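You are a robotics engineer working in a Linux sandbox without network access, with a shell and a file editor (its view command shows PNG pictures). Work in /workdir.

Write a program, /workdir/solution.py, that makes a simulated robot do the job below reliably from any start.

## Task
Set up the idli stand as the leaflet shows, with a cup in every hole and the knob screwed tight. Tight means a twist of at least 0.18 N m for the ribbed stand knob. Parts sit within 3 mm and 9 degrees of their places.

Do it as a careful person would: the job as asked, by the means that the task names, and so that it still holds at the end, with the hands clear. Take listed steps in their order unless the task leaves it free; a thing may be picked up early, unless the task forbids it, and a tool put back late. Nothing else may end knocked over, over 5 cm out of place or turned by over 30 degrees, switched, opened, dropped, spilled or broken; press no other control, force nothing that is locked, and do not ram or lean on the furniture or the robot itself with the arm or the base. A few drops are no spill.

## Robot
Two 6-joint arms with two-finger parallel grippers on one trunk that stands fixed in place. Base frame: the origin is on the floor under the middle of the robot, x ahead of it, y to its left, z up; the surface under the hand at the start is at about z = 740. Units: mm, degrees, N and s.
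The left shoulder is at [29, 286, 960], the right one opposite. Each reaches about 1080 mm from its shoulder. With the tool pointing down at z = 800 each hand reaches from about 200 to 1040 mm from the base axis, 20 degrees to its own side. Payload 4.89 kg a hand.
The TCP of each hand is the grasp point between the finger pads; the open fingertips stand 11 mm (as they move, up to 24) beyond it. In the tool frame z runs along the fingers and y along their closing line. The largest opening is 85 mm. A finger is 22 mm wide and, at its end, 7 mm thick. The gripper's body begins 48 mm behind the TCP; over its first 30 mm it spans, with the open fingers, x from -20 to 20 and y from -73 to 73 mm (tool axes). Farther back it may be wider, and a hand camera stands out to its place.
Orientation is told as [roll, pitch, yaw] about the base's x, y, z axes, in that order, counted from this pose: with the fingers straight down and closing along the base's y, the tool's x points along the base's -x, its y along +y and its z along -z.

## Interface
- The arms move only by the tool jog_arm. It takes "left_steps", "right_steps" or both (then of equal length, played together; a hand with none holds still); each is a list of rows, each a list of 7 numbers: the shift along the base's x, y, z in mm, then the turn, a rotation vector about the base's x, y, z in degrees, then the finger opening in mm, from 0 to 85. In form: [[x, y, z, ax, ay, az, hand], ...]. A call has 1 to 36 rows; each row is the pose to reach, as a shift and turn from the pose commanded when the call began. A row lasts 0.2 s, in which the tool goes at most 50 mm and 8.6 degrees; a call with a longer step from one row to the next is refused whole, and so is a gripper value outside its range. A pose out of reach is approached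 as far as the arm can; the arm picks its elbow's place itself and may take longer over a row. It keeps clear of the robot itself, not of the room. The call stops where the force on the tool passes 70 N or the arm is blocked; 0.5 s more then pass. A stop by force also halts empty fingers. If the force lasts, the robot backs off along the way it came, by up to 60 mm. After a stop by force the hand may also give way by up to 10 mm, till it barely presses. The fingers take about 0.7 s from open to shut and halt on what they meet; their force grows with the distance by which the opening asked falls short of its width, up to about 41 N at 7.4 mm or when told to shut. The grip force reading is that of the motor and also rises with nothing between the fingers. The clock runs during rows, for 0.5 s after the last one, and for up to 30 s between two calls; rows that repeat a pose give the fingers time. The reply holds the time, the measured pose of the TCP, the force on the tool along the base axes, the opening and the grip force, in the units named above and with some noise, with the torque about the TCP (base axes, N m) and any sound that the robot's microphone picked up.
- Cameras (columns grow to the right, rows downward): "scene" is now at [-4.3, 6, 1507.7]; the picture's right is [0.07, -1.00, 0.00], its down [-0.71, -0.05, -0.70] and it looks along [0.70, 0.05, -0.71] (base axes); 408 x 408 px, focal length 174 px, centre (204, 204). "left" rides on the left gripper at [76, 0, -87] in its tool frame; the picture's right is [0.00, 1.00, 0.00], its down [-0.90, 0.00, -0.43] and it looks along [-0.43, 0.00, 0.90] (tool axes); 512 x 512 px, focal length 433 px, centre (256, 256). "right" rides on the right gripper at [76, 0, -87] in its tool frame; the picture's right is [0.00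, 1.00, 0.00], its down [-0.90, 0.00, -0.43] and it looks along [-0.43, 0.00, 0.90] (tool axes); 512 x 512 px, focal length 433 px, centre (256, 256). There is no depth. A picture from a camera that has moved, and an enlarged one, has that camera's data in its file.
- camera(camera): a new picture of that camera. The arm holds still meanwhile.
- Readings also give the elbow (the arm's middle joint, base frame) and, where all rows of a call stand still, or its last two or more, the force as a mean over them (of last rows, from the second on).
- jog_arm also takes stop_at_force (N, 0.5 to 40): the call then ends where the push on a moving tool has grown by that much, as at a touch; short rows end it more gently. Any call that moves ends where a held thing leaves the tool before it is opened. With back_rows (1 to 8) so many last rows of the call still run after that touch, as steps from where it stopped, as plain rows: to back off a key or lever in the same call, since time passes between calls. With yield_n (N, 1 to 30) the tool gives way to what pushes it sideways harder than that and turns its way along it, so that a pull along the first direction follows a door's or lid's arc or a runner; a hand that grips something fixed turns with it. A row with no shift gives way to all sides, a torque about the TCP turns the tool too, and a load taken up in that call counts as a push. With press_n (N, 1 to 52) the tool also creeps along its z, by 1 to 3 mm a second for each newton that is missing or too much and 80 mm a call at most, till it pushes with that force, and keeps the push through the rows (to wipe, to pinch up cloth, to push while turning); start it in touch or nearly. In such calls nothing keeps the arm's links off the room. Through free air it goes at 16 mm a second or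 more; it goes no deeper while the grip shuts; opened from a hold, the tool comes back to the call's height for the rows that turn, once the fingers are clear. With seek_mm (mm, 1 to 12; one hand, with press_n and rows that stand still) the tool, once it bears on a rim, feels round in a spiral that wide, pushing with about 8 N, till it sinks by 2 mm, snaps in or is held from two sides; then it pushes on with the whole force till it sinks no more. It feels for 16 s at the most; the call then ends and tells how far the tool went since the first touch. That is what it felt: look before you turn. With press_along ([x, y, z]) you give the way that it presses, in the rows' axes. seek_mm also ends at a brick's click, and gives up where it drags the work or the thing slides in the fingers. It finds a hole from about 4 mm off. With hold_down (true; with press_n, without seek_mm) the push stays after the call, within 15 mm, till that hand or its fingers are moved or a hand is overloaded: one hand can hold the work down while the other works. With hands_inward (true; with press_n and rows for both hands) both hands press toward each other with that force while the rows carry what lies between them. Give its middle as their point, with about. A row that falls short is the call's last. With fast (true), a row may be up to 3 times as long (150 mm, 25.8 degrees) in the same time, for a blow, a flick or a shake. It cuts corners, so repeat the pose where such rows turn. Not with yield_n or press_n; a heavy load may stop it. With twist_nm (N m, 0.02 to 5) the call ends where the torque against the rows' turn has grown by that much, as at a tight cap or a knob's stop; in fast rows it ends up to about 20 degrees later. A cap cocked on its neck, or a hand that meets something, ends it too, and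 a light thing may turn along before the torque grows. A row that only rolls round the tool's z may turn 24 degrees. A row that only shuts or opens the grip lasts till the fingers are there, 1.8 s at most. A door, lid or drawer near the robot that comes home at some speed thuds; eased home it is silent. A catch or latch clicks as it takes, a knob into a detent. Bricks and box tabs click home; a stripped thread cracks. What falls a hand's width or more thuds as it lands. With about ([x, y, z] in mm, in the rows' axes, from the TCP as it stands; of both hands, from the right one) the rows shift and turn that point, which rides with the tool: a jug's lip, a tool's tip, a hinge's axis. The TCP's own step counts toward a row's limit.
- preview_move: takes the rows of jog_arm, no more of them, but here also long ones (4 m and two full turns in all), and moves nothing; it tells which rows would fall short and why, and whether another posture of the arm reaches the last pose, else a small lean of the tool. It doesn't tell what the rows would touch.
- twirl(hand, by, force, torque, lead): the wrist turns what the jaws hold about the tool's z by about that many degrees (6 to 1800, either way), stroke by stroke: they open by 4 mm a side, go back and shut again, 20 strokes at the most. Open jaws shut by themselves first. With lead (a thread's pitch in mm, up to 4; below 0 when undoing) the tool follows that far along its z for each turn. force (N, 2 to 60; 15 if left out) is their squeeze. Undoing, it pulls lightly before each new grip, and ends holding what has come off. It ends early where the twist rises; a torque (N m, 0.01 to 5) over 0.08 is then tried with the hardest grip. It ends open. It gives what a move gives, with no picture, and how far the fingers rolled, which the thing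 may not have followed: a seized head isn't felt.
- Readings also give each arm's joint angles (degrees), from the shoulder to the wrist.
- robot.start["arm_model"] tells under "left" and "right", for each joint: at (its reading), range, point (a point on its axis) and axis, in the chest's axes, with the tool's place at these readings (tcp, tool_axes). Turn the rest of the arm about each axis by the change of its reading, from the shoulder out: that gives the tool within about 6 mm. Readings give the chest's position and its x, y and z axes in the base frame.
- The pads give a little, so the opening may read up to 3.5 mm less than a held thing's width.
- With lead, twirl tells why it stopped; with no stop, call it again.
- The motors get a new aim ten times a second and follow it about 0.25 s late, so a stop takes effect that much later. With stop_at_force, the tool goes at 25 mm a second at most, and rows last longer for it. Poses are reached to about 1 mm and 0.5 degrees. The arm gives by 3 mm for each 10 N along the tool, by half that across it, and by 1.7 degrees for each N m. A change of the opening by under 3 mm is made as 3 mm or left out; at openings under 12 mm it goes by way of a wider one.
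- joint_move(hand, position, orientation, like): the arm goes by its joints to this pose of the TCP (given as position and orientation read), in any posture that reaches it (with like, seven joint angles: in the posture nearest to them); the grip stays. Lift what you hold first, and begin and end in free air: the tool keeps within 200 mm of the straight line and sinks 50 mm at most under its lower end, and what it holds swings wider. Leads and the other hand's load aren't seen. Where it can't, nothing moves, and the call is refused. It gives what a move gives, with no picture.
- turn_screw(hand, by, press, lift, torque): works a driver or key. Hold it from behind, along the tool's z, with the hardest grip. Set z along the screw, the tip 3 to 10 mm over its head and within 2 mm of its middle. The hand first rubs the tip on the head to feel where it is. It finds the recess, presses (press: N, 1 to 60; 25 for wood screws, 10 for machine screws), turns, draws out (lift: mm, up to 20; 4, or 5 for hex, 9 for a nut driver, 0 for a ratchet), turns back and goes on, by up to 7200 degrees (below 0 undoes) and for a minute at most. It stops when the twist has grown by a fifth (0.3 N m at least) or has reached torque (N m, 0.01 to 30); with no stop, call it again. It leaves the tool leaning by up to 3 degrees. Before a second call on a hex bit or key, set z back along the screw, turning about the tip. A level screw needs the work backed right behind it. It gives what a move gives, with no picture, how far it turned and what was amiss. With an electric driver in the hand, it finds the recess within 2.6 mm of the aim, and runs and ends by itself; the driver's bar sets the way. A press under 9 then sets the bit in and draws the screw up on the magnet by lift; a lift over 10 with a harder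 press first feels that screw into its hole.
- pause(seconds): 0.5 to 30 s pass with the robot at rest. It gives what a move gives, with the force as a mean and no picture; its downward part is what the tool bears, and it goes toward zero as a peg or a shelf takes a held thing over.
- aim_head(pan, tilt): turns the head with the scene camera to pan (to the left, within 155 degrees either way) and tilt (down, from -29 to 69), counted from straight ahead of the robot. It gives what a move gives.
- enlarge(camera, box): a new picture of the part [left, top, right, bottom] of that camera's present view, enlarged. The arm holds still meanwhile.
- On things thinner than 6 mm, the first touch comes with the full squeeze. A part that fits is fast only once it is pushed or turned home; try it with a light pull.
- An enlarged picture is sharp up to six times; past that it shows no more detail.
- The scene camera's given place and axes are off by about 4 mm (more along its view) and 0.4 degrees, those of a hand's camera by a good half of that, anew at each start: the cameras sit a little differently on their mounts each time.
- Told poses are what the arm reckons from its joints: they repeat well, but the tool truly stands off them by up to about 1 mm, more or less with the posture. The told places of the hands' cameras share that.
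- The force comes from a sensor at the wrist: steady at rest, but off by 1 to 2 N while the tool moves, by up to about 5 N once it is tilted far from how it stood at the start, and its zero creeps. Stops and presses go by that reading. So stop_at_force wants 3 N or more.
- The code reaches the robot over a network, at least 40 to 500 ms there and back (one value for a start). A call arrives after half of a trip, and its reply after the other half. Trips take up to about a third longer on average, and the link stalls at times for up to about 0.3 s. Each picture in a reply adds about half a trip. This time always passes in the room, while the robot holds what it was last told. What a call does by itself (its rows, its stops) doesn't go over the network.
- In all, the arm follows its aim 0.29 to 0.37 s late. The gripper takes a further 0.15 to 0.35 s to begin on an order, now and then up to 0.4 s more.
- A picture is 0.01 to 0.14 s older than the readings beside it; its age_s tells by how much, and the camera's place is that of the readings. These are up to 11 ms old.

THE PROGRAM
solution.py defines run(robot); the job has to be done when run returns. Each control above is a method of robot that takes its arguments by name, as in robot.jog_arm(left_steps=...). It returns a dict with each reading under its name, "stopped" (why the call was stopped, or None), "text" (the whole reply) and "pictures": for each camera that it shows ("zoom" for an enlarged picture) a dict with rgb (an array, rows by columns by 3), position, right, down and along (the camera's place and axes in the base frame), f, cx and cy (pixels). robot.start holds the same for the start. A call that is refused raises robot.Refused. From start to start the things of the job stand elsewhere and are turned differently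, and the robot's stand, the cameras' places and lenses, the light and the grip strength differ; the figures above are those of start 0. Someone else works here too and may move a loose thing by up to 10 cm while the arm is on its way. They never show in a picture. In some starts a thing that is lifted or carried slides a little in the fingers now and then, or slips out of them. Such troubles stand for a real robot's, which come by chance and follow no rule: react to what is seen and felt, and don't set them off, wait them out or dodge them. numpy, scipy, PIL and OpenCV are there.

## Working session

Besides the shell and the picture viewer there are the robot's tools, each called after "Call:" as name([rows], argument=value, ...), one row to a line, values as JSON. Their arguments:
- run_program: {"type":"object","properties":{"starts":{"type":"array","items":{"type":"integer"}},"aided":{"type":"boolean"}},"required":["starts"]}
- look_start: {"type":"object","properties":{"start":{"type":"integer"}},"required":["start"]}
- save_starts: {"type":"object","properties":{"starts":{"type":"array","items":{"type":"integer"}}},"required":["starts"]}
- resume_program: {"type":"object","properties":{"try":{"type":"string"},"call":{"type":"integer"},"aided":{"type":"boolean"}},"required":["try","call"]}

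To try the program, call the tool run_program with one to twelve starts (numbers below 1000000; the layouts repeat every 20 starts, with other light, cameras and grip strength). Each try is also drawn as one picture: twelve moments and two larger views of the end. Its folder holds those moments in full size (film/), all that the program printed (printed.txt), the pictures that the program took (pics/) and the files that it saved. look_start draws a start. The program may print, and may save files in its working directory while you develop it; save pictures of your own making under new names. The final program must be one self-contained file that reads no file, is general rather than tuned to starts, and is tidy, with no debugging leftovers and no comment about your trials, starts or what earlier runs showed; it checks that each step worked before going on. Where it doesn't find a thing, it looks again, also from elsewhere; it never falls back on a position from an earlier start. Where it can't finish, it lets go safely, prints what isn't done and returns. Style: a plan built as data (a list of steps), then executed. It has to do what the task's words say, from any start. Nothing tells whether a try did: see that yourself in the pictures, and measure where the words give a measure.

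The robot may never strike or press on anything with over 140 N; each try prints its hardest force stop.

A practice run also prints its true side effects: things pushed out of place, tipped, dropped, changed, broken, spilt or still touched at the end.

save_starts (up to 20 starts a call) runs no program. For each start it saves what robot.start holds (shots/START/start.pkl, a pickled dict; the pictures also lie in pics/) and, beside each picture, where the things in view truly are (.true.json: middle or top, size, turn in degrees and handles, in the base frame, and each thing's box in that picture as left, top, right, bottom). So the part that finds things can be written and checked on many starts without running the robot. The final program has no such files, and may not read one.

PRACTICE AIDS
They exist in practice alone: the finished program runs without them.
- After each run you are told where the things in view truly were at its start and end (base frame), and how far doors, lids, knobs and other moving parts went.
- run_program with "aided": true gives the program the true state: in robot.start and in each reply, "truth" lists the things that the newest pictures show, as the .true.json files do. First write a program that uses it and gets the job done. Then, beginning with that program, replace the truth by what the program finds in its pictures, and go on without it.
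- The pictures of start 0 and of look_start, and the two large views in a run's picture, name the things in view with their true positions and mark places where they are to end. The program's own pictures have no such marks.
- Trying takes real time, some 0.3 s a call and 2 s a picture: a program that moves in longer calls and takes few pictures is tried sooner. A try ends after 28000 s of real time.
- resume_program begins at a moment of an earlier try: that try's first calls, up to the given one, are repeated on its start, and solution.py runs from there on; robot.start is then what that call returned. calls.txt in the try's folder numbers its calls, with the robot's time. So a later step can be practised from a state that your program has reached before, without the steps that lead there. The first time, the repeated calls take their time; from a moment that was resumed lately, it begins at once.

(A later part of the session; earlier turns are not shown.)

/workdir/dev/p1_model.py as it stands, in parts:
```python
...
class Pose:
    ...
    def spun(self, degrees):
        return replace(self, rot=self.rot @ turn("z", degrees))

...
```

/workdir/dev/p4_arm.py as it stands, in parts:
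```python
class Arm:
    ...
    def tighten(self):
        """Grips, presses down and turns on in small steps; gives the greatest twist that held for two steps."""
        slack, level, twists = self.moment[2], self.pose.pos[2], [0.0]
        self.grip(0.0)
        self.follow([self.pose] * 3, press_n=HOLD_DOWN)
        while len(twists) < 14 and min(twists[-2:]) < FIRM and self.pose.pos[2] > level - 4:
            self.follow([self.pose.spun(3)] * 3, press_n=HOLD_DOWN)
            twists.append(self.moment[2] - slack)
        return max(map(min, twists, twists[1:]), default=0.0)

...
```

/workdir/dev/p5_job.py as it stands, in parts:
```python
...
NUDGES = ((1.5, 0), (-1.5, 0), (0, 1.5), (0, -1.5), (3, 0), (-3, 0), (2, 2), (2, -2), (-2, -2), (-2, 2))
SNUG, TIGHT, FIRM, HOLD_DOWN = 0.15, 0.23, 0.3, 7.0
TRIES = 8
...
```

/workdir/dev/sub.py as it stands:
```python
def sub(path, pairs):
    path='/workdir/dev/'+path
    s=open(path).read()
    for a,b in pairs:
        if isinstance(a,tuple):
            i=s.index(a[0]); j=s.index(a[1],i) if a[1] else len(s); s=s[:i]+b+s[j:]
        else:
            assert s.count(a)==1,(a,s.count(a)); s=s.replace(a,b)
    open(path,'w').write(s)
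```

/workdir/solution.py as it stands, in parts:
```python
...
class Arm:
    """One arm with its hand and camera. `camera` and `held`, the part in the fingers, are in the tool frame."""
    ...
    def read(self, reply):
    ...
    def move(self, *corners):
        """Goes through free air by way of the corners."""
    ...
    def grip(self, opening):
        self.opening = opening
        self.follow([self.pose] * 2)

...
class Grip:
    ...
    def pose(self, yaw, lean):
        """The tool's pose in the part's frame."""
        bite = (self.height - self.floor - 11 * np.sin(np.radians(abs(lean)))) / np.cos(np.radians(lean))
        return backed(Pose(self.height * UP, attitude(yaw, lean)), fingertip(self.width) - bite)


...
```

Call:
resume_program(try="021_start60", call=534, aided=true)

```text
start 60: the program ran to its end; ended at 1366 s after 20 calls; force stops 0; side effects: id knob is still touched; picture: runs/022_start60/film.png
truly, at the start (base frame, mm): idli stand foot middle [735.0, 50.0, 821.0], turned -12.0 degrees; four-hole steamer plate middle [618.0, 440.0, 755.0], turned -90.0 degrees; idli cup middle [577.0, -111.0, 757.0], turned -86.0 degrees; idli cup middle [583.0, -197.0, 757.0], turned -86.0 degrees; idli cup middle [589.0, -282.0, 757.0], turned -86.0 degrees; idli cup middle [594.0, -368.0, 757.0], turned -86.0 degrees; black spacer middle [755.0, 437.0, 756.0], turned -113.0 degrees; four-hole steamer plate middle [618.0, 256.0, 755.0], turned -90.0 degrees; idli cup middle [663.0, -105.0, 757.0], turned -86.0 degrees; idli cup middle [669.0, -191.0, 757.0], turned -86.0 degrees; idli cup middle [863.0, -192.0, 753.0], turned -153.0 degrees; idli cup middle [680.0, -363.0, 757.0], turned -86.0 degrees; black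 spacer middle [956.0, 305.0, 752.0], turned 63.0 degrees; four-hole steamer plate middle [802.0, 256.0, 755.0], turned -90.0 degrees; idli cup middle [855.0, -82.0, 753.0], turned 56.0 degrees; idli cup middle [679.0, -287.0, 757.0], turned 43.0 degrees
truly, at the end (base frame, mm): idli stand foot middle [735.0, 50.0, 821.0], turned -13.0 degrees; four-hole steamer plate middle [735.0, 50.0, 833.0], turned -103.0 degrees; idli cup middle [761.0, 11.0, 874.0], turned 22.0 degrees; idli cup middle [709.0, 89.0, 874.0], turned 31.0 degrees; four-hole steamer plate middle [735.0, 50.0, 787.0], turned -104.0 degrees; idli cup middle [697.0, 24.0, 874.0], turned 123.0 degrees; idli cup middle [774.0, 77.0, 874.0], turned -68.0 degrees; idli cup middle [710.0, 91.0, 782.0], turned -169.0 degrees; idli cup middle [695.0, 26.0, 782.0], turned -20.0 degrees; four-hole steamer plate middle [735.0, 50.0, 879.0], turned -101.0 degrees; idli cup middle [711.0, 91.0, 828.0], turned 42.0 degrees; idli cup middle [695.0, 26.0, 828.0], turned 79.0 degrees; ribbed stand knob middle [735.0, 50.0, 906.0], turned 34.0 degrees; idli stand leaflet middle [1010.0, 56.0, 873.0], turned -90.0 degrees; cup tray middle [672.0, -234.0, 747.0], turned -86.0 degrees; tier tray middle [710.0, 348.0, 747.0], turned -90.0 degrees
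time_s: 1343.9
left_position: [735.2, 49.3, 928.2]
left_orientation: [0.0, 0.1, -18.9]
left_force: [-0.7, 0.6, 0.4]
left_moment: [-0.06, -0.13, 0.01]
left_width: 47.2
left_grip_force: 0.1
left_joint angles: [18.7, 41.6, 0.0, 64.4, 105.8, 90.0, -0.1]
left_elbow: [324.9, 322.7, 1277.9]
right_position: [430.3, -479.1, 1059.9]
right_orientation: [-0.2, 0.2, 0.0]
right_force: [-0.7, 0.4, 0.4]
right_moment: [-0.04, -0.13, 0.0]
right_width: 64.3
right_grip_force: 0.1
right_joint angles: [-29.8, -18.7, 0.0, 117.6, 98.8, 90.3, -29.8]
right_elbow: [-54.9, -346.1, 1362.0]
left joints allow a turn about the tool's z of: [170.0, -170.0]
chest position: [-0.1, 0.0, 960.0]
chest axes: [[1.0, 0.0, 0.0], [0.0, 1.0, 0.0], [0.0, 0.0, 1.0]]
head pan, tilt: [8.0, 45.0]
truth [{'name': 'idli stand foot', 'yaw': -13.0}, {'name': 'idli stand foot', 'yaw': -13.0}]
slack 0.01 force [-0.7  0.6  0.4] width 47.2
gripped 29.6 [-2.8   3.98  6.51] [ 0.02 -0.06  0.02]
0 yaw 158.5 z 928.1 twist 0.150 F [-3.12  3.71  6.18] w 29.6 grip 20.2
1 yaw 155.8 z 928.1 twist 0.190 F [-3.17  3.8   7.43] w 29.6 grip 19.7
2 yaw 152.7 z 927.9 twist 0.180 F [-1.57  3.05  7.  ] w 29.6 grip 19.3
3 yaw 149.6 z 927.7 twist 0.110 F [-0.41  2.79  7.15] w 29.6 grip 20.0
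4 yaw 146.7 z 927.6 twist 0.220 F [-0.55  3.47  6.46] w 30.1 grip 19.6
5 yaw 143.5 z 927.3 twist 0.180 F [-0.41  2.76  6.13] w 30.1 grip 20.0
6 yaw 140.8 z 927.1 twist 0.170 F [-0.4   2.97  5.97] w 29.6 grip 20.1
7 yaw 137.7 z 926.8 twist 0.180 F [-0.38  3.62  6.42] w 29.6 grip 19.8
8 yaw 134.6 z 926.5 twist 0.170 F [-0.91  3.41  7.1 ] w 29.6 grip 19.2
9 yaw 131.7 z 926.3 twist 0.170 F [0.25 1.21 5.54] w 29.6 grip 20.1
10 yaw 128.5 z 926.0 twist 0.220 F [-1.54  0.83  6.93] w 29.6 grip 19.6
11 yaw 125.8 z 925.8 twist 0.200 F [-1.42  0.54  6.64] w 29.6 grip 19.5
12 yaw 122.5 z 925.5 twist 0.170 F [-0.87  0.19  5.6 ] w 29.6 grip 19.5
13 yaw 119.6 z 925.2 twist 0.180 F [-0.23  0.94  7.47] w 29.6 grip 20.3
truth [{'name': 'idli stand foot', 'yaw': -13.0}, {'name': 'idli stand foot', 'yaw': -13.0}]
```

```bash
cd /workdir && cp dev/final_solution.py.txt solution.py && cat dev/debug.py | head -70; tail -32 runs/018_start40/log.txt | cut -c1-230
```

```text
# ======== development harness (not part of the final program) ========
import time as _time, traceback as _tb
np.set_printoptions(precision=1, suppress=True, linewidth=200)
_LOG = open("log.txt", "w"); _S = {"truth": [], "n": 0, "t": 0, "pic": 0, "prof": 0}
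def log(*a): print(f"[{_S['n']} t{_S['t']:.0f}]", *a, file=_LOG, flush=True)
class _Spy:
    def __init__(s, r): s._r = r; s.start = r.start; s.Refused = r.Refused
    def __getattr__(s, name):
        f = getattr(s._r, name)
        def call(**kw):
            r = f(**kw); _S["n"] += 1; _S["t"] = r.get("time_s", _S["t"])
            if "truth" in r and r["pictures"]: _S["truth"] = r["truth"]["things"] if isinstance(r["truth"], dict) else r["truth"]
            h = kw.get("hand") or ("left" if "left_steps" in kw else "right")
            for l in r["text"].split("\n"):
                if name in ("jog_arm", "twirl") and not l.startswith(("left_", "right_", "time", "chest", "head", "right joints", "left joints", "truth")) and l.strip() and "mean" not in l:
                    log("   >", l.replace("the force on the tool changed by as much as was asked; the commanded pose now lies on the row's line, as far along as the tool got", "touch")[:200], r[h + "_position"], "F", r[h + "_force"], "M", r[h + "_moment"], "w", r[h + "_width"])
            if "press_n" in kw: log("   press", r[h + "_position"], r[h + "_orientation"], "F", r[h + "_force"], "M", r[h + "_moment"])
            return r
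        return call
def _true(p):
    T = [t for t in _S["truth"] if p.kind in t["name"]]
    if not T: return ""
    t = min(T, key=lambda t: np.linalg.norm(np.array(t["centre"]) - p.middle))
    if np.linalg.norm(np.array(t["centre"]) - p.middle) > 30: return ""
    return f"err {p.middle - t['centre']} tilt {t['tilt']}" + (f" dyaw {wrap(p.yaw - t['yaw'], 90):.1f}" if p.kind in ("plate", "foot") else "")
def _d(p): return f"{p.kind} {p.pos} y{p.yaw:.1f} tilt{p.tilt:.1f} s{p.score:.2f} {_true(p)}"
def _wrap(owner, name, after=None, before=None):
    f = owner[name] if isinstance(owner, dict) else getattr(owner, name)
    def g(*a, **k):
        b = before(*a, **k) if before else None
        r = f(*a, **k)
        if after: after(r, b, *a, **k)
        return r
    if isinstance(owner, dict): owner[name] = g
    else: setattr(owner, name, g)
_wrap(globals(), "locate", lambda r, b, v, p, s: (_S.update(fit=r), _overlay("loc_" + p.kind), log("  locate", _d(r), "moved", r.pos - p.pos)))
_wrap(globals(), "rod_turn", lambda r, b, v, st, l: log("  rod", np.round(r, 2), _true(replace(st, rot=turn("z", r[0])))))
_wrap(globals(), "calibrate", lambda r, b, *a: log("  mount", r[0][:3], np.degrees(r[0][3:]) * 10, _d(r[1])))
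_wrap(globals(), "find_stand", lambda r, b, *a: log("  find_stand", _d(r)))
_wrap(globals(), "detect", lambda r, b, *a: log("  detect", " ".join(f"{p.kind[0]}({p.pos[0]:.0f},{p.pos[1]:.0f}){p.score:.2f}" for p in r)))
_wrap(globals(), "fit_among", lambda r, b, v, *a: _S.update(fit=r, views=[v]))
_refine = refine
def refine(views, part, doubt, frame=np.eye(3)):
    _S["fit"] = r = _refine(views, part, doubt, frame); _S["from"] = part; _S["views"] = views
    return r
def _overlay(tag):
  for i, v in enumerate(_S["views"]):
    p, name = _S["fit"], f"o{_S['n']:03d}_{tag}{i or ''}"
    im = cv2.resize(v.rgb[:, :, ::-1].astype(np.uint8), None, fx=1.5, fy=1.5, interpolation=cv2.INTER_CUBIC)
    for u in v.project(v.edges(p)[0]): cv2.circle(im, tuple(int(round(x)) for x in ((u + .5) * 1.5 - .5)), 1, (0, 0, 255), -1)
    cv2.imwrite(name + ".jpg", im, [1, 75])
    v = copy(v); v.rgb = cv2.imencode(".jpg", v.rgb.astype(np.uint8), [1, 95])[1]; v.smooth = None; v.tones = {}
    import pickle
    def plain(o): return (type(o).__name__, {k: ([plain(x) for x in w] if k in ("screens", "load") else w) for k, w in vars(o).items()})
    pickle.dump((plain(v), plain(p)), open(name + ".pkl", "wb"))
def _logged(owner, name, text):
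    f = getattr(owner, name)
    def g(self, *a, **k):
        old = copy(self)
        _S["ret"] = None
        try:
            r = f(self, *a, **k); _S["ret"] = r
            if isinstance(r, Part): _S["fit"] = r
            return r
        finally:
            log("  " + name.replace("stand_in", "fit_stand"), text(old, self, *a, **k))
            if name != "lower": _overlay({"stand_in": "fit_st"}.get(name, name[:6]))
    setattr(owner, name, g)
[531 t1324]   inspect True cup [696.3  25.2 860.4] y-11.2 tilt0.1 s0.45  off [ 0.6 -0.1 -0.5]
[531 t1324]   inspect True cup [761.3  12.6 860.8] y-11.2 tilt0.1 s0.41  off [ 0.4  0.1 -0.1]
[531 t1324] STEP set the knob on the rod's thread cpu 206
[541 t1357]   sight_rod foot [734.5  51.1 739.5] y-11.3 tilt0.0 s0.55  moved [-0.3 -0.4]
[541 t1357]  take left knob [933.8 373.1 740. ] score 17.9 lean 0 yaw 10
[544 t1366]   locate spacer [933.6 377.5 742.4] y0.0 tilt0.0 s0.13  moved [-0.2  4.4  2.4]
[544 t1366]   locate knob [941.  376.3 736.6] y0.0 tilt0.0 s0.39  moved [ 7.2  3.2 -3.4]
[546 t1375]   locate spacer [941.4 376.8 736.7] y-0.5 tilt11.5 s0.21  moved [0.4 0.5 0.1]
[546 t1375]   locate knob [940.7 376.3 736.6] y0.0 tilt0.0 s0.39  moved [-0.3  0.   0.1]
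[553 t1395]   measure_held knob [733.8  52.6 917.5] y-31.4 tilt0.8 s0.42  slid [-0.5  1.2  2. ] spun 0.0 w29.6
[554 t1395]   fit_stand foot [735.2  51.2 739.3] y-11.2 tilt0.0 s0.43  moved [0.7 0.1]
[559 t1410]    > stopped in row 9 (left hand): touch [735.7, 50.2, 929.2] F [0.6, 0.4, 0.5] M [-0.04, 0.06, -0.01] w 29.6
[559 t1410]   lower over seat [ 0.9  0.3 -3.6]
[562 t1414]   inspect True knob [734.   51.7 895.3] y-31.3 tilt1.0 s0.46  off [-0.6 -0.  -2.7]
[562 t1414] STEP screw the knob tight cpu 225
[566 t1491]    > fingers rolled: 1050.0 [735.0, 50.2, 930.3] F [0.3, 0.1, 0.2] M [0.05, 0.07, -0.01] w 42.4
[566 t1491]    > strokes: 7 [735.0, 50.2, 930.3] F [0.3, 0.1, 0.2] M [0.05, 0.07, -0.01] w 42.4
[567 t1557]    > fingers rolled: 900.0 [735.3, 50.6, 928.0] F [-0.5, 0.2, 0.2] M [0.01, -0.05, 0.0] w 42.4
[567 t1557]    > strokes: 6 [735.3, 50.6, 928.0] F [-0.5, 0.2, 0.2] M [0.01, -0.05, 0.0] w 42.4
[568 t1593]    > fingers rolled: 202.0 [735.6, 50.5, 927.9] F [0.3, 0.5, 0.1] M [-0.03, 0.07, 0.0] w 42.4
[568 t1593]    > strokes: 4 [735.6, 50.5, 927.9] F [0.3, 0.5, 0.1] M [-0.03, 0.07, 0.0] w 42.4
[568 t1593]    > stopped: the twist at the wrist rose to the torque asked for [735.6, 50.5, 927.9] F [0.3, 0.5, 0.1] M [-0.03, 0.07, 0.0] w 42.4
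[571 t1599]    press [734.2, 50.6, 927.9] [0.2, 0.0, -19.0] F [-1.0, 0.1, 6.7] M [-0.03, 0.1, 0.01]
[572 t1600]    press [734.2, 50.7, 927.9] [0.2, -0.1, -21.2] F [-1.0, -0.2, 6.0] M [0.03, 0.12, 0.25]
[573 t1602]    press [734.3, 50.8, 927.9] [0.2, 0.0, -24.4] F [-1.2, 0.4, 6.2] M [-0.05, 0.08, 0.27]
[574 t1604]    press [734.3, 50.8, 927.9] [0.2, -0.2, -27.0] F [-1.7, 0.3, 8.1] M [0.0, 0.08, 0.27]
[575 t1605]    press [734.3, 50.9, 927.9] [0.1, -0.1, -30.1] F [-1.6, 0.1, 8.0] M [0.02, 0.08, 0.32]
[576 t1607]    press [734.4, 51.0, 927.8] [0.1, -0.2, -33.0] F [-1.6, -0.1, 6.1] M [0.01, 0.04, 0.36]
[581 t1616]   fit_stand foot [734.4  51.8 739.4] y-11.9 tilt0.0 s0.34  moved [-0.2  0.3]
[581 t1616]   inspect True knob [733.6  51.5 889.7] y-11.9 tilt0.5 s0.47  off [-0.9 -0.1  0.4]
[581 t1616] STEP draw the hands clear cpu 230
[582 t1626] END real 2244 cpu 230
```

```bash
cd /workdir && cat > dev/probe_tight.py <<'EOF'


def run(robot):
    arm = Arm.__new__(Arm)
    arm.robot, arm.hand, arm.held = robot, "left", None
    arm.read(robot.start)
    arm.opening = min(arm.width, 85.0)
    home = arm.pose

    def extra(r):
        return " | ".join(l for l in r["text"].split("\n") if l.strip() and not l.startswith(("left_", "right_", "time", "chest", "head", "right joints", "left joints", "truth")))[:300]

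    def show(tag, r):
        arm.read(r)
        print(tag, "yaw %.1f z %.1f" % (arm.pose.yaw, arm.pose.pos[2]), "Mz %.2f" % arm.moment[2], "F", arm.force, "w", arm.width, "grip", r["left_grip_force"], extra(r))

    def truth():
        t = robot.camera(camera="left")["truth"]
        t = t["things"] if isinstance(t, dict) else t
        print("   truth", [(x["name"], x["yaw"]) for x in t if "knob" in x["name"] or "foot" in x["name"]])

    def jog(tag, rows, **k):
        show(tag, robot.jog_arm(left_steps=rows, **k))

    truth()
    jog("shut", [[0, 0, 0, 0, 0, 0, 0.0]] * 2)
    jog("still", [[0, 0, 0, 0, 0, 0, 0.0]] * 10)
    for want in (0.2, 0.25, 0.3):
        jog("twist %.2f" % want, [[0, 0, 0, 0, 0, -1.5 * (i + 1), 0.0] for i in range(12)], twist_nm=want)
        jog("open", [[0, 0, 0, 0, 0, 0, 45.0]] * 2)
        truth()
        jog("shut", [[0, 0, 0, 0, 0, 0, 0.0]] * 2)
    jog("open", [[0, 0, 0, 0, 0, 0, 45.0]] * 2)
    arm.opening = 45.0
    arm.move(home)
    for want in (0.2, 0.25, 0.3):
        show("twirl %.2f" % want, robot.twirl(hand="left", by=60, force=60, torque=want, lead=1.0))
        truth()
EOF
cat dev/p[0-9]_*.py dev/probe_tight.py > solution.py
```

```text
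(no output)
```

Call:
resume_program(try="021_start60", call=534, aided=true)

```text
start 60: the program ran to its end; ended at 1405 s after 23 calls; force stops 0; side effects: none; picture: runs/023_start60/film.png
truly, at the start (base frame, mm): idli stand foot middle [735.0, 50.0, 821.0], turned -12.0 degrees; four-hole steamer plate middle [618.0, 440.0, 755.0], turned -90.0 degrees; idli cup middle [577.0, -111.0, 757.0], turned -86.0 degrees; idli cup middle [583.0, -197.0, 757.0], turned -86.0 degrees; idli cup middle [589.0, -282.0, 757.0], turned -86.0 degrees; idli cup middle [594.0, -368.0, 757.0], turned -86.0 degrees; black spacer middle [755.0, 437.0, 756.0], turned -113.0 degrees; four-hole steamer plate middle [618.0, 256.0, 755.0], turned -90.0 degrees; idli cup middle [663.0, -105.0, 757.0], turned -86.0 degrees; idli cup middle [669.0, -191.0, 757.0], turned -86.0 degrees; idli cup middle [863.0, -192.0, 753.0], turned -153.0 degrees; idli cup middle [680.0, -363.0, 757.0], turned -86.0 degrees; black spacer middle [956.0, 305.0, 752.0], turned 63.0 degrees; four-hole steamer plate middle [802.0, 256.0, 755.0], turned -90.0 degrees; idli cup middle [855.0, -82.0, 753.0], turned 56.0 degrees; idli cup middle [679.0, -287.0, 757.0], turned 43.0 degrees
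truly, at the end (base frame, mm): idli stand foot middle [735.0, 50.0, 821.0], turned -13.0 degrees; four-hole steamer plate middle [735.0, 51.0, 833.0], turned -103.0 degrees; idli cup middle [762.0, 12.0, 874.0], turned 23.0 degrees; idli cup middle [708.0, 89.0, 874.0], turned 32.0 degrees; four-hole steamer plate middle [735.0, 51.0, 787.0], turned -103.0 degrees; idli cup middle [697.0, 24.0, 874.0], turned 124.0 degrees; idli cup middle [773.0, 78.0, 874.0], turned -68.0 degrees; idli cup middle [710.0, 91.0, 782.0], turned -168.0 degrees; idli cup middle [695.0, 26.0, 782.0], turned -19.0 degrees; four-hole steamer plate middle [735.0, 51.0, 879.0], turned -101.0 degrees; idli cup middle [711.0, 91.0, 828.0], turned 42.0 degrees; idli cup middle [696.0, 26.0, 828.0], turned 79.0 degrees; ribbed stand knob middle [735.0, 50.0, 906.0], turned 33.0 degrees; idli stand leaflet middle [1010.0, 56.0, 873.0], turned -90.0 degrees; cup tray middle [672.0, -234.0, 747.0], turned -86.0 degrees; tier tray middle [710.0, 348.0, 747.0], turned -90.0 degrees
   truth [('idli stand foot', -13.0), ('ribbed stand knob', 45.0)]
shut yaw 161.2 z 928.3 Mz 0.00 F [-1.12  3.31  0.72] w 29.6 grip 19.7 
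still yaw 161.2 z 928.2 Mz 0.00 F [-1.52  5.16  0.84] w 29.6 grip 19.3 
twist 0.20 yaw 159.1 z 928.2 Mz -0.18 F [-1.5  1.3  0.9] w 29.6 grip 19.8 stopped in row 3 (left hand): the torque grew by the amount asked; the commanded pose is now the measured one
open yaw 159.7 z 928.2 Mz 0.00 F [-1.27  0.37  0.76] w 45.1 grip 0.0 
   truth [('idli stand foot', -13.0), ('ribbed stand knob', 43.0)]
shut yaw 159.7 z 928.3 Mz 0.00 F [-1.31  0.23  0.94] w 29.6 grip 19.7 
twist 0.25 yaw 155.2 z 928.3 Mz -0.06 F [-1.2  0.4  0.6] w 29.6 grip 20.1 stopped in row 4 (left hand): the torque grew by the amount asked; the commanded pose is now the measured one
open yaw 155.7 z 928.3 Mz 0.00 F [-1.15  0.17  0.41] w 45.1 grip 0.1 
   truth [('idli stand foot', -13.0), ('ribbed stand knob', 38.0)]
shut yaw 155.7 z 928.3 Mz 0.01 F [-1.17  0.17  0.5 ] w 29.6 grip 19.8 
twist 0.30 yaw 149.8 z 928.3 Mz -0.25 F [-0.8  0.5  1. ] w 29.6 grip 20.3 stopped in row 5 (left hand): the torque grew by the amount asked; the commanded pose is now the measured one
open yaw 150.3 z 928.3 Mz 0.02 F [-1.21  0.34  0.89] w 45.1 grip 0.1 
   truth [('idli stand foot', -13.0), ('ribbed stand knob', 35.0)]
shut yaw 150.3 z 928.4 Mz 0.02 F [-1.27  0.28  1.04] w 29.6 grip 20.0 
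open yaw 150.3 z 928.4 Mz 0.02 F [-1.24  0.23  0.95] w 45.1 grip 0.1 
twirl 0.20 yaw 159.7 z 928.7 Mz 0.01 F [-1.46  0.43  0.13] w 44.5 grip 0.1 fingers rolled: 0.0 | strokes: 2 | stopped: the twist at the wrist rose to the torque asked for
   truth [('idli stand foot', -13.0), ('ribbed stand knob', 39.0)]
twirl 0.25 yaw 154.4 z 928.9 Mz 0.00 F [-1.43  0.43  0.78] w 44.5 grip 0.0 fingers rolled: 0.0 | strokes: 2 | stopped: the twist at the wrist rose to the torque asked for
   truth [('idli stand foot', -13.0), ('ribbed stand knob', 38.0)]
twirl 0.30 yaw 94.3 z 928.4 Mz 0.01 F [-1.19 -0.24 -0.04] w 44.5 grip 0.1 fingers rolled: 60.0 | strokes: 1
   truth [('idli stand foot', -13.0), ('ribbed stand knob', 33.0)]
```

```bash
cd /workdir && python3 - <<'EOF'
s=open('dev/probe_tight.py').read()
i=s.index('    truth()\n    jog("shut"')
head=s[:i]
open('dev/probe_head.txt','w').write(head)
open('dev/probe_tight.py','w').write(head+'''    truth()
    for press, nrows, step, n in ((2, 1, 3, 8), (None, 1, 3, 6), (None, 3, 3, 6), (2, 3, 3, 6), (4, 1, 3, 6), (7, 1, 3, 6), (None, 1, 6, 4)):
        k = {"press_n": press} if press else {}
        robot.jog_arm(left_steps=[[0, 0, 0, 0, 0, 0, 0.0]] * 2)
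        arm.read(robot.jog_arm(left_steps=[[0, 0, 0, 0, 0, 0, 0.0]] * 3, **k))
        z0, out = arm.pose.pos[2], []
        for i in range(n):
            arm.read(robot.jog_arm(left_steps=[[0, 0, 0, 0, 0, -step, 0.0]] * nrows, **k))
            out.append(round(float(arm.moment[2]), 2))
        print("press", press, "rows", nrows, "step", step, out, "sank %.1f" % (z0 - arm.pose.pos[2]), "F", arm.force)
        arm.opening = 45.0
        arm.grip(45.0)
        truth()
        arm.move(home)
''')
EOF
cat dev/p[0-9]_*.py dev/probe_tight.py > solution.py
```

```text
(no output)
```

Call:
resume_program(try="021_start60", call=534, aided=true)

```text
start 60: the program ran to its end; ended at 1434 s after 78 calls; force stops 0; side effects: none; picture: runs/024_start60/film.png
truly, at the start (base frame, mm): idli stand foot middle [735.0, 50.0, 821.0], turned -12.0 degrees; four-hole steamer plate middle [618.0, 440.0, 755.0], turned -90.0 degrees; idli cup middle [577.0, -111.0, 757.0], turned -86.0 degrees; idli cup middle [583.0, -197.0, 757.0], turned -86.0 degrees; idli cup middle [589.0, -282.0, 757.0], turned -86.0 degrees; idli cup middle [594.0, -368.0, 757.0], turned -86.0 degrees; black spacer middle [755.0, 437.0, 756.0], turned -113.0 degrees; four-hole steamer plate middle [618.0, 256.0, 755.0], turned -90.0 degrees; idli cup middle [663.0, -105.0, 757.0], turned -86.0 degrees; idli cup middle [669.0, -191.0, 757.0], turned -86.0 degrees; idli cup middle [863.0, -192.0, 753.0], turned -153.0 degrees; idli cup middle [680.0, -363.0, 757.0], turned -86.0 degrees; black spacer middle [956.0, 305.0, 752.0], turned 63.0 degrees; four-hole steamer plate middle [802.0, 256.0, 755.0], turned -90.0 degrees; idli cup middle [855.0, -82.0, 753.0], turned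 56.0 degrees; idli cup middle [679.0, -287.0, 757.0], turned 43.0 degrees
truly, at the end (base frame, mm): idli stand foot middle [736.0, 49.0, 821.0], turned -15.0 degrees; four-hole steamer plate middle [735.0, 49.0, 833.0], turned -106.0 degrees; idli cup middle [760.0, 9.0, 874.0], turned 20.0 degrees; idli cup middle [711.0, 89.0, 874.0], turned 29.0 degrees; four-hole steamer plate middle [735.0, 49.0, 787.0], turned -105.0 degrees; idli cup middle [696.0, 25.0, 874.0], turned 120.0 degrees; idli cup middle [775.0, 74.0, 874.0], turned -71.0 degrees; idli cup middle [712.0, 91.0, 782.0], turned -171.0 degrees; idli cup middle [694.0, 26.0, 782.0], turned -22.0 degrees; four-hole steamer plate middle [735.0, 49.0, 879.0], turned -104.0 degrees; idli cup middle [713.0, 90.0, 828.0], turned 40.0 degrees; idli cup middle [695.0, 26.0, 828.0], turned 76.0 degrees; ribbed stand knob middle [736.0, 49.0, 906.0], turned 27.0 degrees; idli stand leaflet middle [1010.0, 56.0, 873.0], turned -90.0 degrees; cup tray middle [672.0, -234.0, 747.0], turned -86.0 degrees; tier tray middle [710.0, 348.0, 747.0], turned -90.0 degrees
   truth [('idli stand foot', -13.0), ('ribbed stand knob', 45.0)]
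press 2 rows 1 step 3 [0.21, 0.23, 0.28, 0.26, 0.29, 0.26, 0.23, 0.25] sank 0.3 F [-0.4  3.6  1.5]
   truth [('idli stand foot', -13.0), ('ribbed stand knob', 35.0)]
press None rows 1 step 3 [0.23, 0.26, 0.21, 0.26, 0.25, 0.23] sank 0.1 F [1.1 2.2 0.1]
   truth [('idli stand foot', -13.0), ('ribbed stand knob', 33.0)]
press None rows 3 step 3 [0.22, 0.2, 0.24, 0.23, 0.24, 0.25] sank 0.1 F [-0.99 -0.07  0.61]
   truth [('idli stand foot', -13.0), ('ribbed stand knob', 32.0)]
press 2 rows 3 step 3 [0.22, 0.2, 0.21, 0.22, 0.21, 0.28] sank 0.4 F [-0.78  1.04  2.01]
   truth [('idli stand foot', -14.0), ('ribbed stand knob', 31.0)]
press 4 rows 1 step 3 [0.28, 0.23, 0.2, 0.22, 0.24, 0.29] sank 0.9 F [-1.2  4.   3.9]
   truth [('idli stand foot', -14.0), ('ribbed stand knob', 30.0)]
press 7 rows 1 step 3 [0.26, 0.24, 0.2, 0.25, 0.23, 0.26] sank 1.0 F [0.4 3.8 7.6]
   truth [('idli stand foot', -14.0), ('ribbed stand knob', 29.0)]
press None rows 1 step 6 [0.25, 0.21, 0.31, 0.28] sank 0.2 F [ 0.6  4.1 -0.3]
   truth [('idli stand foot', -15.0), ('ribbed stand knob', 27.0)]
```

```bash
cd /workdir && cat > solution.py <<'EOF'
def run(robot):
    shut = [[0, 0, 0, 0, 0, 0, 0.0]] * 8
    r = robot.jog_arm(left_steps=shut, right_steps=shut)
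    print("grip", r["left_grip_force"], r["right_grip_force"], "width", r["left_width"], r["right_width"])
EOF
```

```text
(no output)
```

Call:
run_program(starts=[60,75,64,74,40,0], aided=true)

```text
start 60: the program ran to its end; ended at 3 s after 1 calls; force stops 0; side effects: none; picture: runs/025_start60/film.png
truly, at the start (base frame, mm): idli stand foot middle [735.0, 50.0, 821.0], turned -12.0 degrees; four-hole steamer plate middle [618.0, 440.0, 755.0], turned -90.0 degrees; idli cup middle [577.0, -111.0, 757.0], turned -86.0 degrees; idli cup middle [583.0, -197.0, 757.0], turned -86.0 degrees; idli cup middle [589.0, -282.0, 757.0], turned -86.0 degrees; idli cup middle [594.0, -368.0, 757.0], turned -86.0 degrees; black spacer middle [755.0, 437.0, 756.0], turned -113.0 degrees; four-hole steamer plate middle [618.0, 256.0, 755.0], turned -90.0 degrees; idli cup middle [663.0, -105.0, 757.0], turned -86.0 degrees; idli cup middle [669.0, -191.0, 757.0], turned -86.0 degrees; idli cup middle [863.0, -192.0, 753.0], turned -153.0 degrees; idli cup middle [680.0, -363.0, 757.0], turned -86.0 degrees; black spacer middle [956.0, 305.0, 752.0], turned 63.0 degrees; four-hole steamer plate middle [802.0, 256.0, 755.0], turned -90.0 degrees; idli cup middle [855.0, -82.0, 753.0], turned 56.0 degrees; idli cup middle [679.0, -287.0, 757.0], turned 43.0 degrees
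truly, at the end (base frame, mm): idli stand foot middle [735.0, 50.0, 821.0], turned -12.0 degrees; four-hole steamer plate middle [618.0, 440.0, 755.0], turned -90.0 degrees; idli cup middle [577.0, -111.0, 757.0], turned -86.0 degrees; idli cup middle [583.0, -197.0, 757.0], turned -86.0 degrees; idli cup middle [589.0, -282.0, 757.0], turned -86.0 degrees; idli cup middle [594.0, -368.0, 757.0], turned -86.0 degrees; black spacer middle [755.0, 437.0, 756.0], turned -113.0 degrees; four-hole steamer plate middle [618.0, 256.0, 755.0], turned -90.0 degrees; idli cup middle [663.0, -105.0, 757.0], turned -86.0 degrees; idli cup middle [669.0, -191.0, 757.0], turned -86.0 degrees; idli cup middle [863.0, -192.0, 753.0], turned -153.0 degrees; idli cup middle [680.0, -363.0, 757.0], turned -86.0 degrees; black spacer middle [956.0, 305.0, 752.0], turned 63.0 degrees; four-hole steamer plate middle [802.0, 256.0, 755.0], turned -90.0 degrees; idli cup middle [855.0, -82.0, 753.0], turned 56.0 degrees; idli cup middle [679.0, -287.0, 757.0], turned 43.0 degrees
grip 16.2 15.8 width 0.0 0.0

start 75: the program ran to its end; ended at 3 s after 1 calls; force stops 0; side effects: none; picture: runs/025_start75/film.png
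truly, at the start (base frame, mm): idli stand foot middle [834.0, 95.0, 821.0], turned 165.0 degrees; black spacer middle [1023.0, 430.0, 752.0], turned -74.0 degrees; four-hole steamer plate middle [660.0, 487.0, 755.0], turned -92.0 degrees; idli cup middle [652.0, -48.0, 757.0], turned -90.0 degrees; idli cup middle [652.0, -134.0, 757.0], turned -90.0 degrees; idli cup middle [652.0, -220.0, 757.0], turned -90.0 degrees; idli cup middle [652.0, -306.0, 757.0], turned -90.0 degrees; black spacer middle [995.0, 339.0, 752.0], turned 119.0 degrees; four-hole steamer plate middle [653.0, 303.0, 755.0], turned -92.0 degrees; idli cup middle [738.0, -48.0, 757.0], turned -90.0 degrees; idli cup middle [738.0, -134.0, 757.0], turned -90.0 degrees; idli cup middle [817.0, -148.0, 757.0], turned 77.0 degrees; idli cup middle [738.0, -306.0, 757.0], turned -90.0 degrees; black spacer middle [814.0, 445.0, 756.0], turned -75.0 degrees; four-hole steamer plate middle [837.0, 296.0, 755.0], turned -92.0 degrees; idli cup middle [824.0, -48.0, 757.0], turned -90.0 degrees
truly, at the end (base frame, mm): idli stand foot middle [834.0, 95.0, 821.0], turned 165.0 degrees; black spacer middle [1023.0, 430.0, 752.0], turned -74.0 degrees; four-hole steamer plate middle [660.0, 487.0, 755.0], turned -92.0 degrees; idli cup middle [652.0, -48.0, 757.0], turned -90.0 degrees; idli cup middle [652.0, -134.0, 757.0], turned -90.0 degrees; idli cup middle [652.0, -220.0, 757.0], turned -90.0 degrees; idli cup middle [652.0, -306.0, 757.0], turned -90.0 degrees; black spacer middle [995.0, 339.0, 752.0], turned 119.0 degrees; four-hole steamer plate middle [653.0, 303.0, 755.0], turned -92.0 degrees; idli cup middle [738.0, -48.0, 757.0], turned -90.0 degrees; idli cup middle [738.0, -134.0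, 757.0], turned -90.0 degrees; idli cup middle [817.0, -148.0, 757.0], turned 77.0 degrees; idli cup middle [738.0, -306.0, 757.0], turned -90.0 degrees; black spacer middle [814.0, 445.0, 756.0], turned -75.0 degrees; four-hole steamer plate middle [837.0, 296.0, 755.0], turned -92.0 degrees; idli cup middle [824.0, -48.0, 757.0], turned -90.0 degrees
grip 12.6 16.0 width 0.0 0.0

start 64: the program ran to its end; ended at 4 s after 1 calls; force stops 0; side effects: none; picture: runs/025_start64/film.png
truly, at the start (base frame, mm): idli stand foot middle [623.0, 114.0, 821.0], turned 174.0 degrees; four-hole steamer plate middle [521.0, 485.0, 755.0], turned -90.0 degrees; idli cup middle [470.0, -51.0, 757.0], turned -86.0 degrees; idli cup middle [476.0, -137.0, 757.0], turned -86.0 degrees; idli cup middle [483.0, -223.0, 757.0], turned -86.0 degrees; idli cup middle [489.0, -309.0, 757.0], turned -86.0 degrees; four-hole steamer plate middle [521.0, 301.0, 755.0], turned -90.0 degrees; idli cup middle [556.0, -45.0, 757.0], turned -86.0 degrees; idli cup middle [580.0, -168.0, 757.0], turned -180.0 degrees; idli cup middle [763.0, -119.0, 753.0], turned 46.0 degrees; idli cup middle [575.0, -302.0, 757.0], turned -86.0 degrees; four-hole steamer plate middle [705.0, 301.0, 755.0], turned -90.0 degrees; idli cup middle [669.0, -41.0, 757.0], turned 86.0 degrees; idli cup middle [648.0, -124.0, 757.0], turned -86.0 degrees; idli cup middle [755.0, -222.0, 753.0], turned 35.0 degrees; idli cup middle [756.0, -319.0, 753.0], turned 114.0 degrees
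truly, at the end (base frame, mm): idli stand foot middle [623.0, 114.0, 821.0], turned 174.0 degrees; four-hole steamer plate middle [521.0, 485.0, 755.0], turned -90.0 degrees; idli cup middle [470.0, -51.0, 757.0], turned -86.0 degrees; idli cup middle [476.0, -137.0, 757.0], turned -86.0 degrees; idli cup middle [483.0, -223.0, 757.0], turned -86.0 degrees; idli cup middle [489.0, -309.0, 757.0], turned -86.0 degrees; four-hole steamer plate middle [521.0, 301.0, 755.0], turned -90.0 degrees; idli cup middle [556.0, -45.0, 757.0], turned -86.0 degrees; idli cup middle [580.0, -168.0, 757.0], turned -180.0 degrees; idli cup middle [763.0, -119.0, 753.0], turned 46.0 degrees; idli cup middle [575.0, -302.0, 757.0], turned -86.0 degrees; four-hole steamer plate middle [705.0, 301.0, 755.0], turned -90.0 degrees; idli cup middle [669.0, -41.0, 757.0], turned 86.0 degrees; idli cup middle [648.0, -124.0, 757.0], turned -86.0 degrees; idli cup middle [755.0, -222.0, 753.0], turned 35.0 degrees; idli cup middle [756.0, -319.0, 753.0], turned 114.0 degrees
grip 20.9 15.2 width 0.0 0.0

start 74: the program ran to its end; ended at 3 s after 1 calls; force stops 0; side effects: none; picture: runs/025_start74/film.png
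truly, at the start (base frame, mm): idli stand foot middle [697.0, 79.0, 821.0], turned -92.0 degrees; black spacer middle [902.0, 350.0, 752.0], turned 155.0 degrees; four-hole steamer plate middle [571.0, 435.0, 755.0], turned -90.0 degrees; idli cup middle [547.0, -79.0, 757.0], turned -92.0 degrees; idli cup middle [543.0, -165.0, 757.0], turned -92.0 degrees; idli cup middle [540.0, -251.0, 757.0], turned -92.0 degrees; idli cup middle [537.0, -337.0, 757.0], turned -92.0 degrees; four-hole steamer plate middle [571.0, 251.0, 755.0], turned -90.0 degrees; idli cup middle [633.0, -83.0, 757.0], turned -92.0 degrees; idli cup middle [682.0, -175.0, 757.0], turned -55.0 degrees; idli cup middle [626.0, -255.0, 757.0], turned -92.0 degrees; idli cup middle [623.0, -340.0, 757.0], turned -92.0 degrees; four-hole steamer plate middle [755.0, 251.0, 755.0], turned -90.0 degrees; idli cup middle [719.0, -86.0, 757.0], turned -92.0 degrees; idli cup middle [816.0, -264.0, 753.0], turned -142.0 degrees; idli cup middle [712.0, -258.0, 757.0], turned -92.0 degrees
truly, at the end (base frame, mm): idli stand foot middle [697.0, 79.0, 821.0], turned -92.0 degrees; black spacer middle [902.0, 350.0, 752.0], turned 155.0 degrees; four-hole steamer plate middle [571.0, 435.0, 755.0], turned -90.0 degrees; idli cup middle [547.0, -79.0, 757.0], turned -92.0 degrees; idli cup middle [543.0, -165.0, 757.0], turned -92.0 degrees; idli cup middle [540.0, -251.0, 757.0], turned -92.0 degrees; idli cup middle [537.0, -337.0, 757.0], turned -92.0 degrees; four-hole steamer plate middle [571.0, 251.0, 755.0], turned -90.0 degrees; idli cup middle [633.0, -83.0, 757.0], turned -92.0 degrees; idli cup middle [682.0, -175.0, 757.0], turned -55.0 degrees; idli cup middle [626.0, -255.0, 757.0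], turned -92.0 degrees; idli cup middle [623.0, -340.0, 757.0], turned -92.0 degrees; four-hole steamer plate middle [755.0, 251.0, 755.0], turned -90.0 degrees; idli cup middle [719.0, -86.0, 757.0], turned -92.0 degrees; idli cup middle [816.0, -264.0, 753.0], turned -142.0 degrees; idli cup middle [712.0, -258.0, 757.0], turned -92.0 degrees
grip 22.9 31.2 width 0.0 0.0

start 40: the program ran to its end; ended at 3 s after 1 calls; force stops 0; side effects: none; picture: runs/025_start40/film.png
truly, at the start (base frame, mm): idli stand foot middle [735.0, 50.0, 821.0], turned -12.0 degrees; four-hole steamer plate middle [618.0, 440.0, 755.0], turned -90.0 degrees; idli cup middle [577.0, -111.0, 757.0], turned -86.0 degrees; idli cup middle [583.0, -197.0, 757.0], turned -86.0 degrees; idli cup middle [589.0, -282.0, 757.0], turned -86.0 degrees; idli cup middle [594.0, -368.0, 757.0], turned -86.0 degrees; black spacer middle [755.0, 437.0, 756.0], turned -113.0 degrees; four-hole steamer plate middle [618.0, 256.0, 755.0], turned -90.0 degrees; idli cup middle [663.0, -105.0, 757.0], turned -86.0 degrees; idli cup middle [669.0, -191.0, 757.0], turned -86.0 degrees; idli cup middle [863.0, -192.0, 753.0], turned -153.0 degrees; idli cup middle [680.0, -363.0, 757.0], turned -86.0 degrees; black spacer middle [956.0, 305.0, 752.0], turned 63.0 degrees; four-hole steamer plate middle [802.0, 256.0, 755.0], turned -90.0 degrees; idli cup middle [855.0, -82.0, 753.0], turned 56.0 degrees; idli cup middle [679.0, -287.0, 757.0], turned 43.0 degrees
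truly, at the end (base frame, mm): idli stand foot middle [735.0, 50.0, 821.0], turned -12.0 degrees; four-hole steamer plate middle [618.0, 440.0, 755.0], turned -90.0 degrees; idli cup middle [577.0, -111.0, 757.0], turned -86.0 degrees; idli cup middle [583.0, -197.0, 757.0], turned -86.0 degrees; idli cup middle [589.0, -282.0, 757.0], turned -86.0 degrees; idli cup middle [594.0, -368.0, 757.0], turned -86.0 degrees; black spacer middle [755.0, 437.0, 756.0], turned -113.0 degrees; four-hole steamer plate middle [618.0, 256.0, 755.0], turned -90.0 degrees; idli cup middle [663.0, -105.0, 757.0], turned -86.0 degrees; idli cup middle [669.0, -191.0, 757.0], turned -86.0 degrees; idli cup middle [863.0, -192.0, 753.0], turned -153.0 degrees; idli cup middle [680.0, -363.0, 757.0], turned -86.0 degrees; black spacer middle [956.0, 305.0, 752.0], turned 63.0 degrees; four-hole steamer plate middle [802.0, 256.0, 755.0], turned -90.0 degrees; idli cup middle [855.0, -82.0, 753.0], turned 56.0 degrees; idli cup middle [679.0, -287.0, 757.0], turned 43.0 degrees
grip 33.3 29.4 width 0.0 0.0

start 0: the program ran to its end; ended at 4 s after 1 calls; force stops 0; side effects: none; picture: runs/025_start0/film.png
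truly, at the start (base frame, mm): idli stand foot middle [735.0, 50.0, 821.0], turned -12.0 degrees; black spacer middle [810.0, 405.0, 756.0], turned 90.0 degrees; four-hole steamer plate middle [618.0, 440.0, 755.0], turned -90.0 degrees; idli cup middle [577.0, -111.0, 757.0], turned -86.0 degrees; idli cup middle [583.0, -197.0, 757.0], turned -86.0 degrees; idli cup middle [589.0, -282.0, 757.0], turned -86.0 degrees; idli cup middle [594.0, -368.0, 757.0], turned -86.0 degrees; four-hole steamer plate middle [618.0, 256.0, 755.0], turned -90.0 degrees; idli cup middle [663.0, -105.0, 757.0], turned -86.0 degrees; idli cup middle [669.0, -191.0, 757.0], turned -86.0 degrees; idli cup middle [863.0, -192.0, 753.0], turned -153.0 degrees; idli cup middle [680.0, -363.0, 757.0], turned -86.0 degrees; black spacer middle [956.0, 305.0, 752.0], turned 63.0 degrees; four-hole steamer plate middle [802.0, 256.0, 755.0], turned -90.0 degrees; idli cup middle [855.0, -82.0, 753.0], turned 56.0 degrees; idli cup middle [679.0, -287.0, 757.0], turned 43.0 degrees
truly, at the end (base frame, mm): idli stand foot middle [735.0, 50.0, 821.0], turned -12.0 degrees; black spacer middle [810.0, 405.0, 756.0], turned 90.0 degrees; four-hole steamer plate middle [618.0, 440.0, 755.0], turned -90.0 degrees; idli cup middle [577.0, -111.0, 757.0], turned -86.0 degrees; idli cup middle [583.0, -197.0, 757.0], turned -86.0 degrees; idli cup middle [589.0, -282.0, 757.0], turned -86.0 degrees; idli cup middle [594.0, -368.0, 757.0], turned -86.0 degrees; four-hole steamer plate middle [618.0, 256.0, 755.0], turned -90.0 degrees; idli cup middle [663.0, -105.0, 757.0], turned -86.0 degrees; idli cup middle [669.0, -191.0, 757.0], turned -86.0 degrees; idli cup middle [863.0, -192.0,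 753.0], turned -153.0 degrees; idli cup middle [680.0, -363.0, 757.0], turned -86.0 degrees; black spacer middle [956.0, 305.0, 752.0], turned 63.0 degrees; four-hole steamer plate middle [802.0, 256.0, 755.0], turned -90.0 degrees; idli cup middle [855.0, -82.0, 753.0], turned 56.0 degrees; idli cup middle [679.0, -287.0, 757.0], turned 43.0 degrees
grip 21.2 28.6 width 0.0 0.0
```

```bash
cd /workdir && python3 - <<'EOF'
exec(open('dev/sub.py').read())
sub('p4_arm.py',[
('''        """Grips, presses down and turns on in small steps; gives the greatest twist that held for two steps."""
''','''        """Grips, presses down and turns on in small steps; gives the greatest twist that two steps in a row met.
        The twist is read at once after a step, as it fades in a weak grip while the tool rests."""
'''),
("self.follow([self.pose.spun(3)] * 3, press_n=HOLD_DOWN)","self.follow([self.pose.spun(3)], press_n=HOLD_DOWN)")])
sub('p5_job.py',[("SNUG, TIGHT, FIRM, HOLD_DOWN = 0.15, 0.23, 0.3, 7.0","SNUG, TIGHT, FIRM, HOLD_DOWN = 0.15, 0.21, 0.3, 6.0")])
head=open('dev/probe_head.txt').read()
open('dev/probe_tight.py','w').write(head+'''    truth()
    follow = arm.follow
    seen = []
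    def spy(*a, **k):
        r = follow(*a, **k)
        if "press_n" in k: seen.append(round(float(arm.moment[2]), 2))
        return r
    arm.follow = spy
    for _ in range(3):
        seen.clear()
        z0 = arm.pose.pos[2]
        print("twist %.2f" % arm.tighten(), seen, "sank %.1f" % (z0 - arm.pose.pos[2]))
        arm.grip(45.0)
        truth()
        arm.move(home)
''')
EOF
cat dev/p[0-9]_*.py dev/probe_tight.py > solution.py
for s in 71 74 75 78; do echo "== $s"; ls runs/021_start$s/pics | grep png | wc -l; grep -n "aim_head" runs/021_start$s/calls.txt | tr '\n' ';'; echo; grep -n twirl runs/021_start$s/calls.txt | tail -1; done; ls runs/021_start74/pics | head -20; cat dev/show.py
```

```text
== 71
201
5:5 8.4 s aim_head;168:168 361.6 s aim_head;238:238 556.7 s aim_head;463:463 1099.9 s aim_head;675:675 1589.6 s aim_head;
749:749 1924.1 s twirl
== 74
126
5:5 9.2 s aim_head;107:107 241.0 s aim_head;
534:534 1341.9 s twirl
== 75
123
5:5 9.7 s aim_head;292:292 682.1 s aim_head;
524:524 1414.6 s twirl
== 78
126
5:5 10.3 s aim_head;197:197 489.8 s aim_head;
536:536 1521.9 s twirl
000_left.json
000_left.png
000_right.json
000_right.png
000_scene.json
000_scene.png
007_scene.json
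007_scene.png
008_zoom.json
008_zoom.png
009_zoom.json
009_zoom.png
010_zoom.json
010_zoom.png
013_zoom.json
013_zoom.png
015_zoom.json
015_zoom.png
018_zoom.json
018_zoom.png
import sys; sys.path.insert(0,'/workdir/dev')
exec(open('/workdir/dev/lib.py').read())
ims=[]
for f in sys.argv[3:]:
    v,p=unpk(f'/workdir/runs/{f}.pkl'); im=draw(v,[p],2,False); cv2.putText(im,f+f' {p.score:.2f}',(5,30),0,1,(0,255,255),2); ims.append(im)
grid(ims,int(sys.argv[1]),size=int(sys.argv[2]))
```

Call:
resume_program(try="021_start60", call=534, aided=true)

```text
start 60: the program ran to its end; ended at 1404 s after 55 calls; force stops 0; side effects: none; picture: runs/026_start60/film.png
truly, at the start (base frame, mm): idli stand foot middle [735.0, 50.0, 821.0], turned -12.0 degrees; four-hole steamer plate middle [618.0, 440.0, 755.0], turned -90.0 degrees; idli cup middle [577.0, -111.0, 757.0], turned -86.0 degrees; idli cup middle [583.0, -197.0, 757.0], turned -86.0 degrees; idli cup middle [589.0, -282.0, 757.0], turned -86.0 degrees; idli cup middle [594.0, -368.0, 757.0], turned -86.0 degrees; black spacer middle [755.0, 437.0, 756.0], turned -113.0 degrees; four-hole steamer plate middle [618.0, 256.0, 755.0], turned -90.0 degrees; idli cup middle [663.0, -105.0, 757.0], turned -86.0 degrees; idli cup middle [669.0, -191.0, 757.0], turned -86.0 degrees; idli cup middle [863.0, -192.0, 753.0], turned -153.0 degrees; idli cup middle [680.0, -363.0, 757.0], turned -86.0 degrees; black spacer middle [956.0, 305.0, 752.0], turned 63.0 degrees; four-hole steamer plate middle [802.0, 256.0, 755.0], turned -90.0 degrees; idli cup middle [855.0, -82.0, 753.0], turned 56.0 degrees; idli cup middle [679.0, -287.0, 757.0], turned 43.0 degrees
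truly, at the end (base frame, mm): idli stand foot middle [735.0, 50.0, 821.0], turned -13.0 degrees; four-hole steamer plate middle [735.0, 50.0, 833.0], turned -104.0 degrees; idli cup middle [761.0, 10.0, 874.0], turned 21.0 degrees; idli cup middle [710.0, 89.0, 874.0], turned 30.0 degrees; four-hole steamer plate middle [735.0, 50.0, 787.0], turned -104.0 degrees; idli cup middle [696.0, 25.0, 874.0], turned 122.0 degrees; idli cup middle [774.0, 76.0, 874.0], turned -69.0 degrees; idli cup middle [710.0, 91.0, 782.0], turned -169.0 degrees; idli cup middle [694.0, 26.0, 782.0], turned -21.0 degrees; four-hole steamer plate middle [735.0, 50.0, 879.0], turned -103.0 degrees; idli cup middle [712.0, 91.0, 828.0], turned 41.0 degrees; idli cup middle [695.0, 26.0, 828.0], turned 78.0 degrees; ribbed stand knob middle [735.0, 50.0, 906.0], turned 30.0 degrees; idli stand leaflet middle [1010.0, 56.0, 873.0], turned -90.0 degrees; cup tray middle [672.0, -234.0, 747.0], turned -86.0 degrees; tier tray middle [710.0, 348.0, 747.0], turned -90.0 degrees
   truth [('idli stand foot', -13.0), ('ribbed stand knob', 45.0)]
twist 0.25 [0.01, 0.22, 0.24, 0.26, 0.29, 0.14, 0.17, 0.22, 0.18, 0.22, 0.28, 0.21, 0.21, 0.22] sank 2.0
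   truth [('idli stand foot', -13.0), ('ribbed stand knob', 34.0)]
twist 0.29 [-0.02, 0.15, 0.25, 0.26, 0.12, 0.23, 0.24, 0.24, 0.25, 0.21, 0.26, 0.3, 0.29, 0.24] sank 2.3
   truth [('idli stand foot', -13.0), ('ribbed stand knob', 32.0)]
twist 0.26 [0.0, 0.23, 0.18, 0.25, 0.25, 0.21, 0.3, 0.24, 0.24, 0.26, 0.25, 0.19, 0.29, 0.27] sank 2.3
   truth [('idli stand foot', -13.0), ('ribbed stand knob', 30.0)]
```

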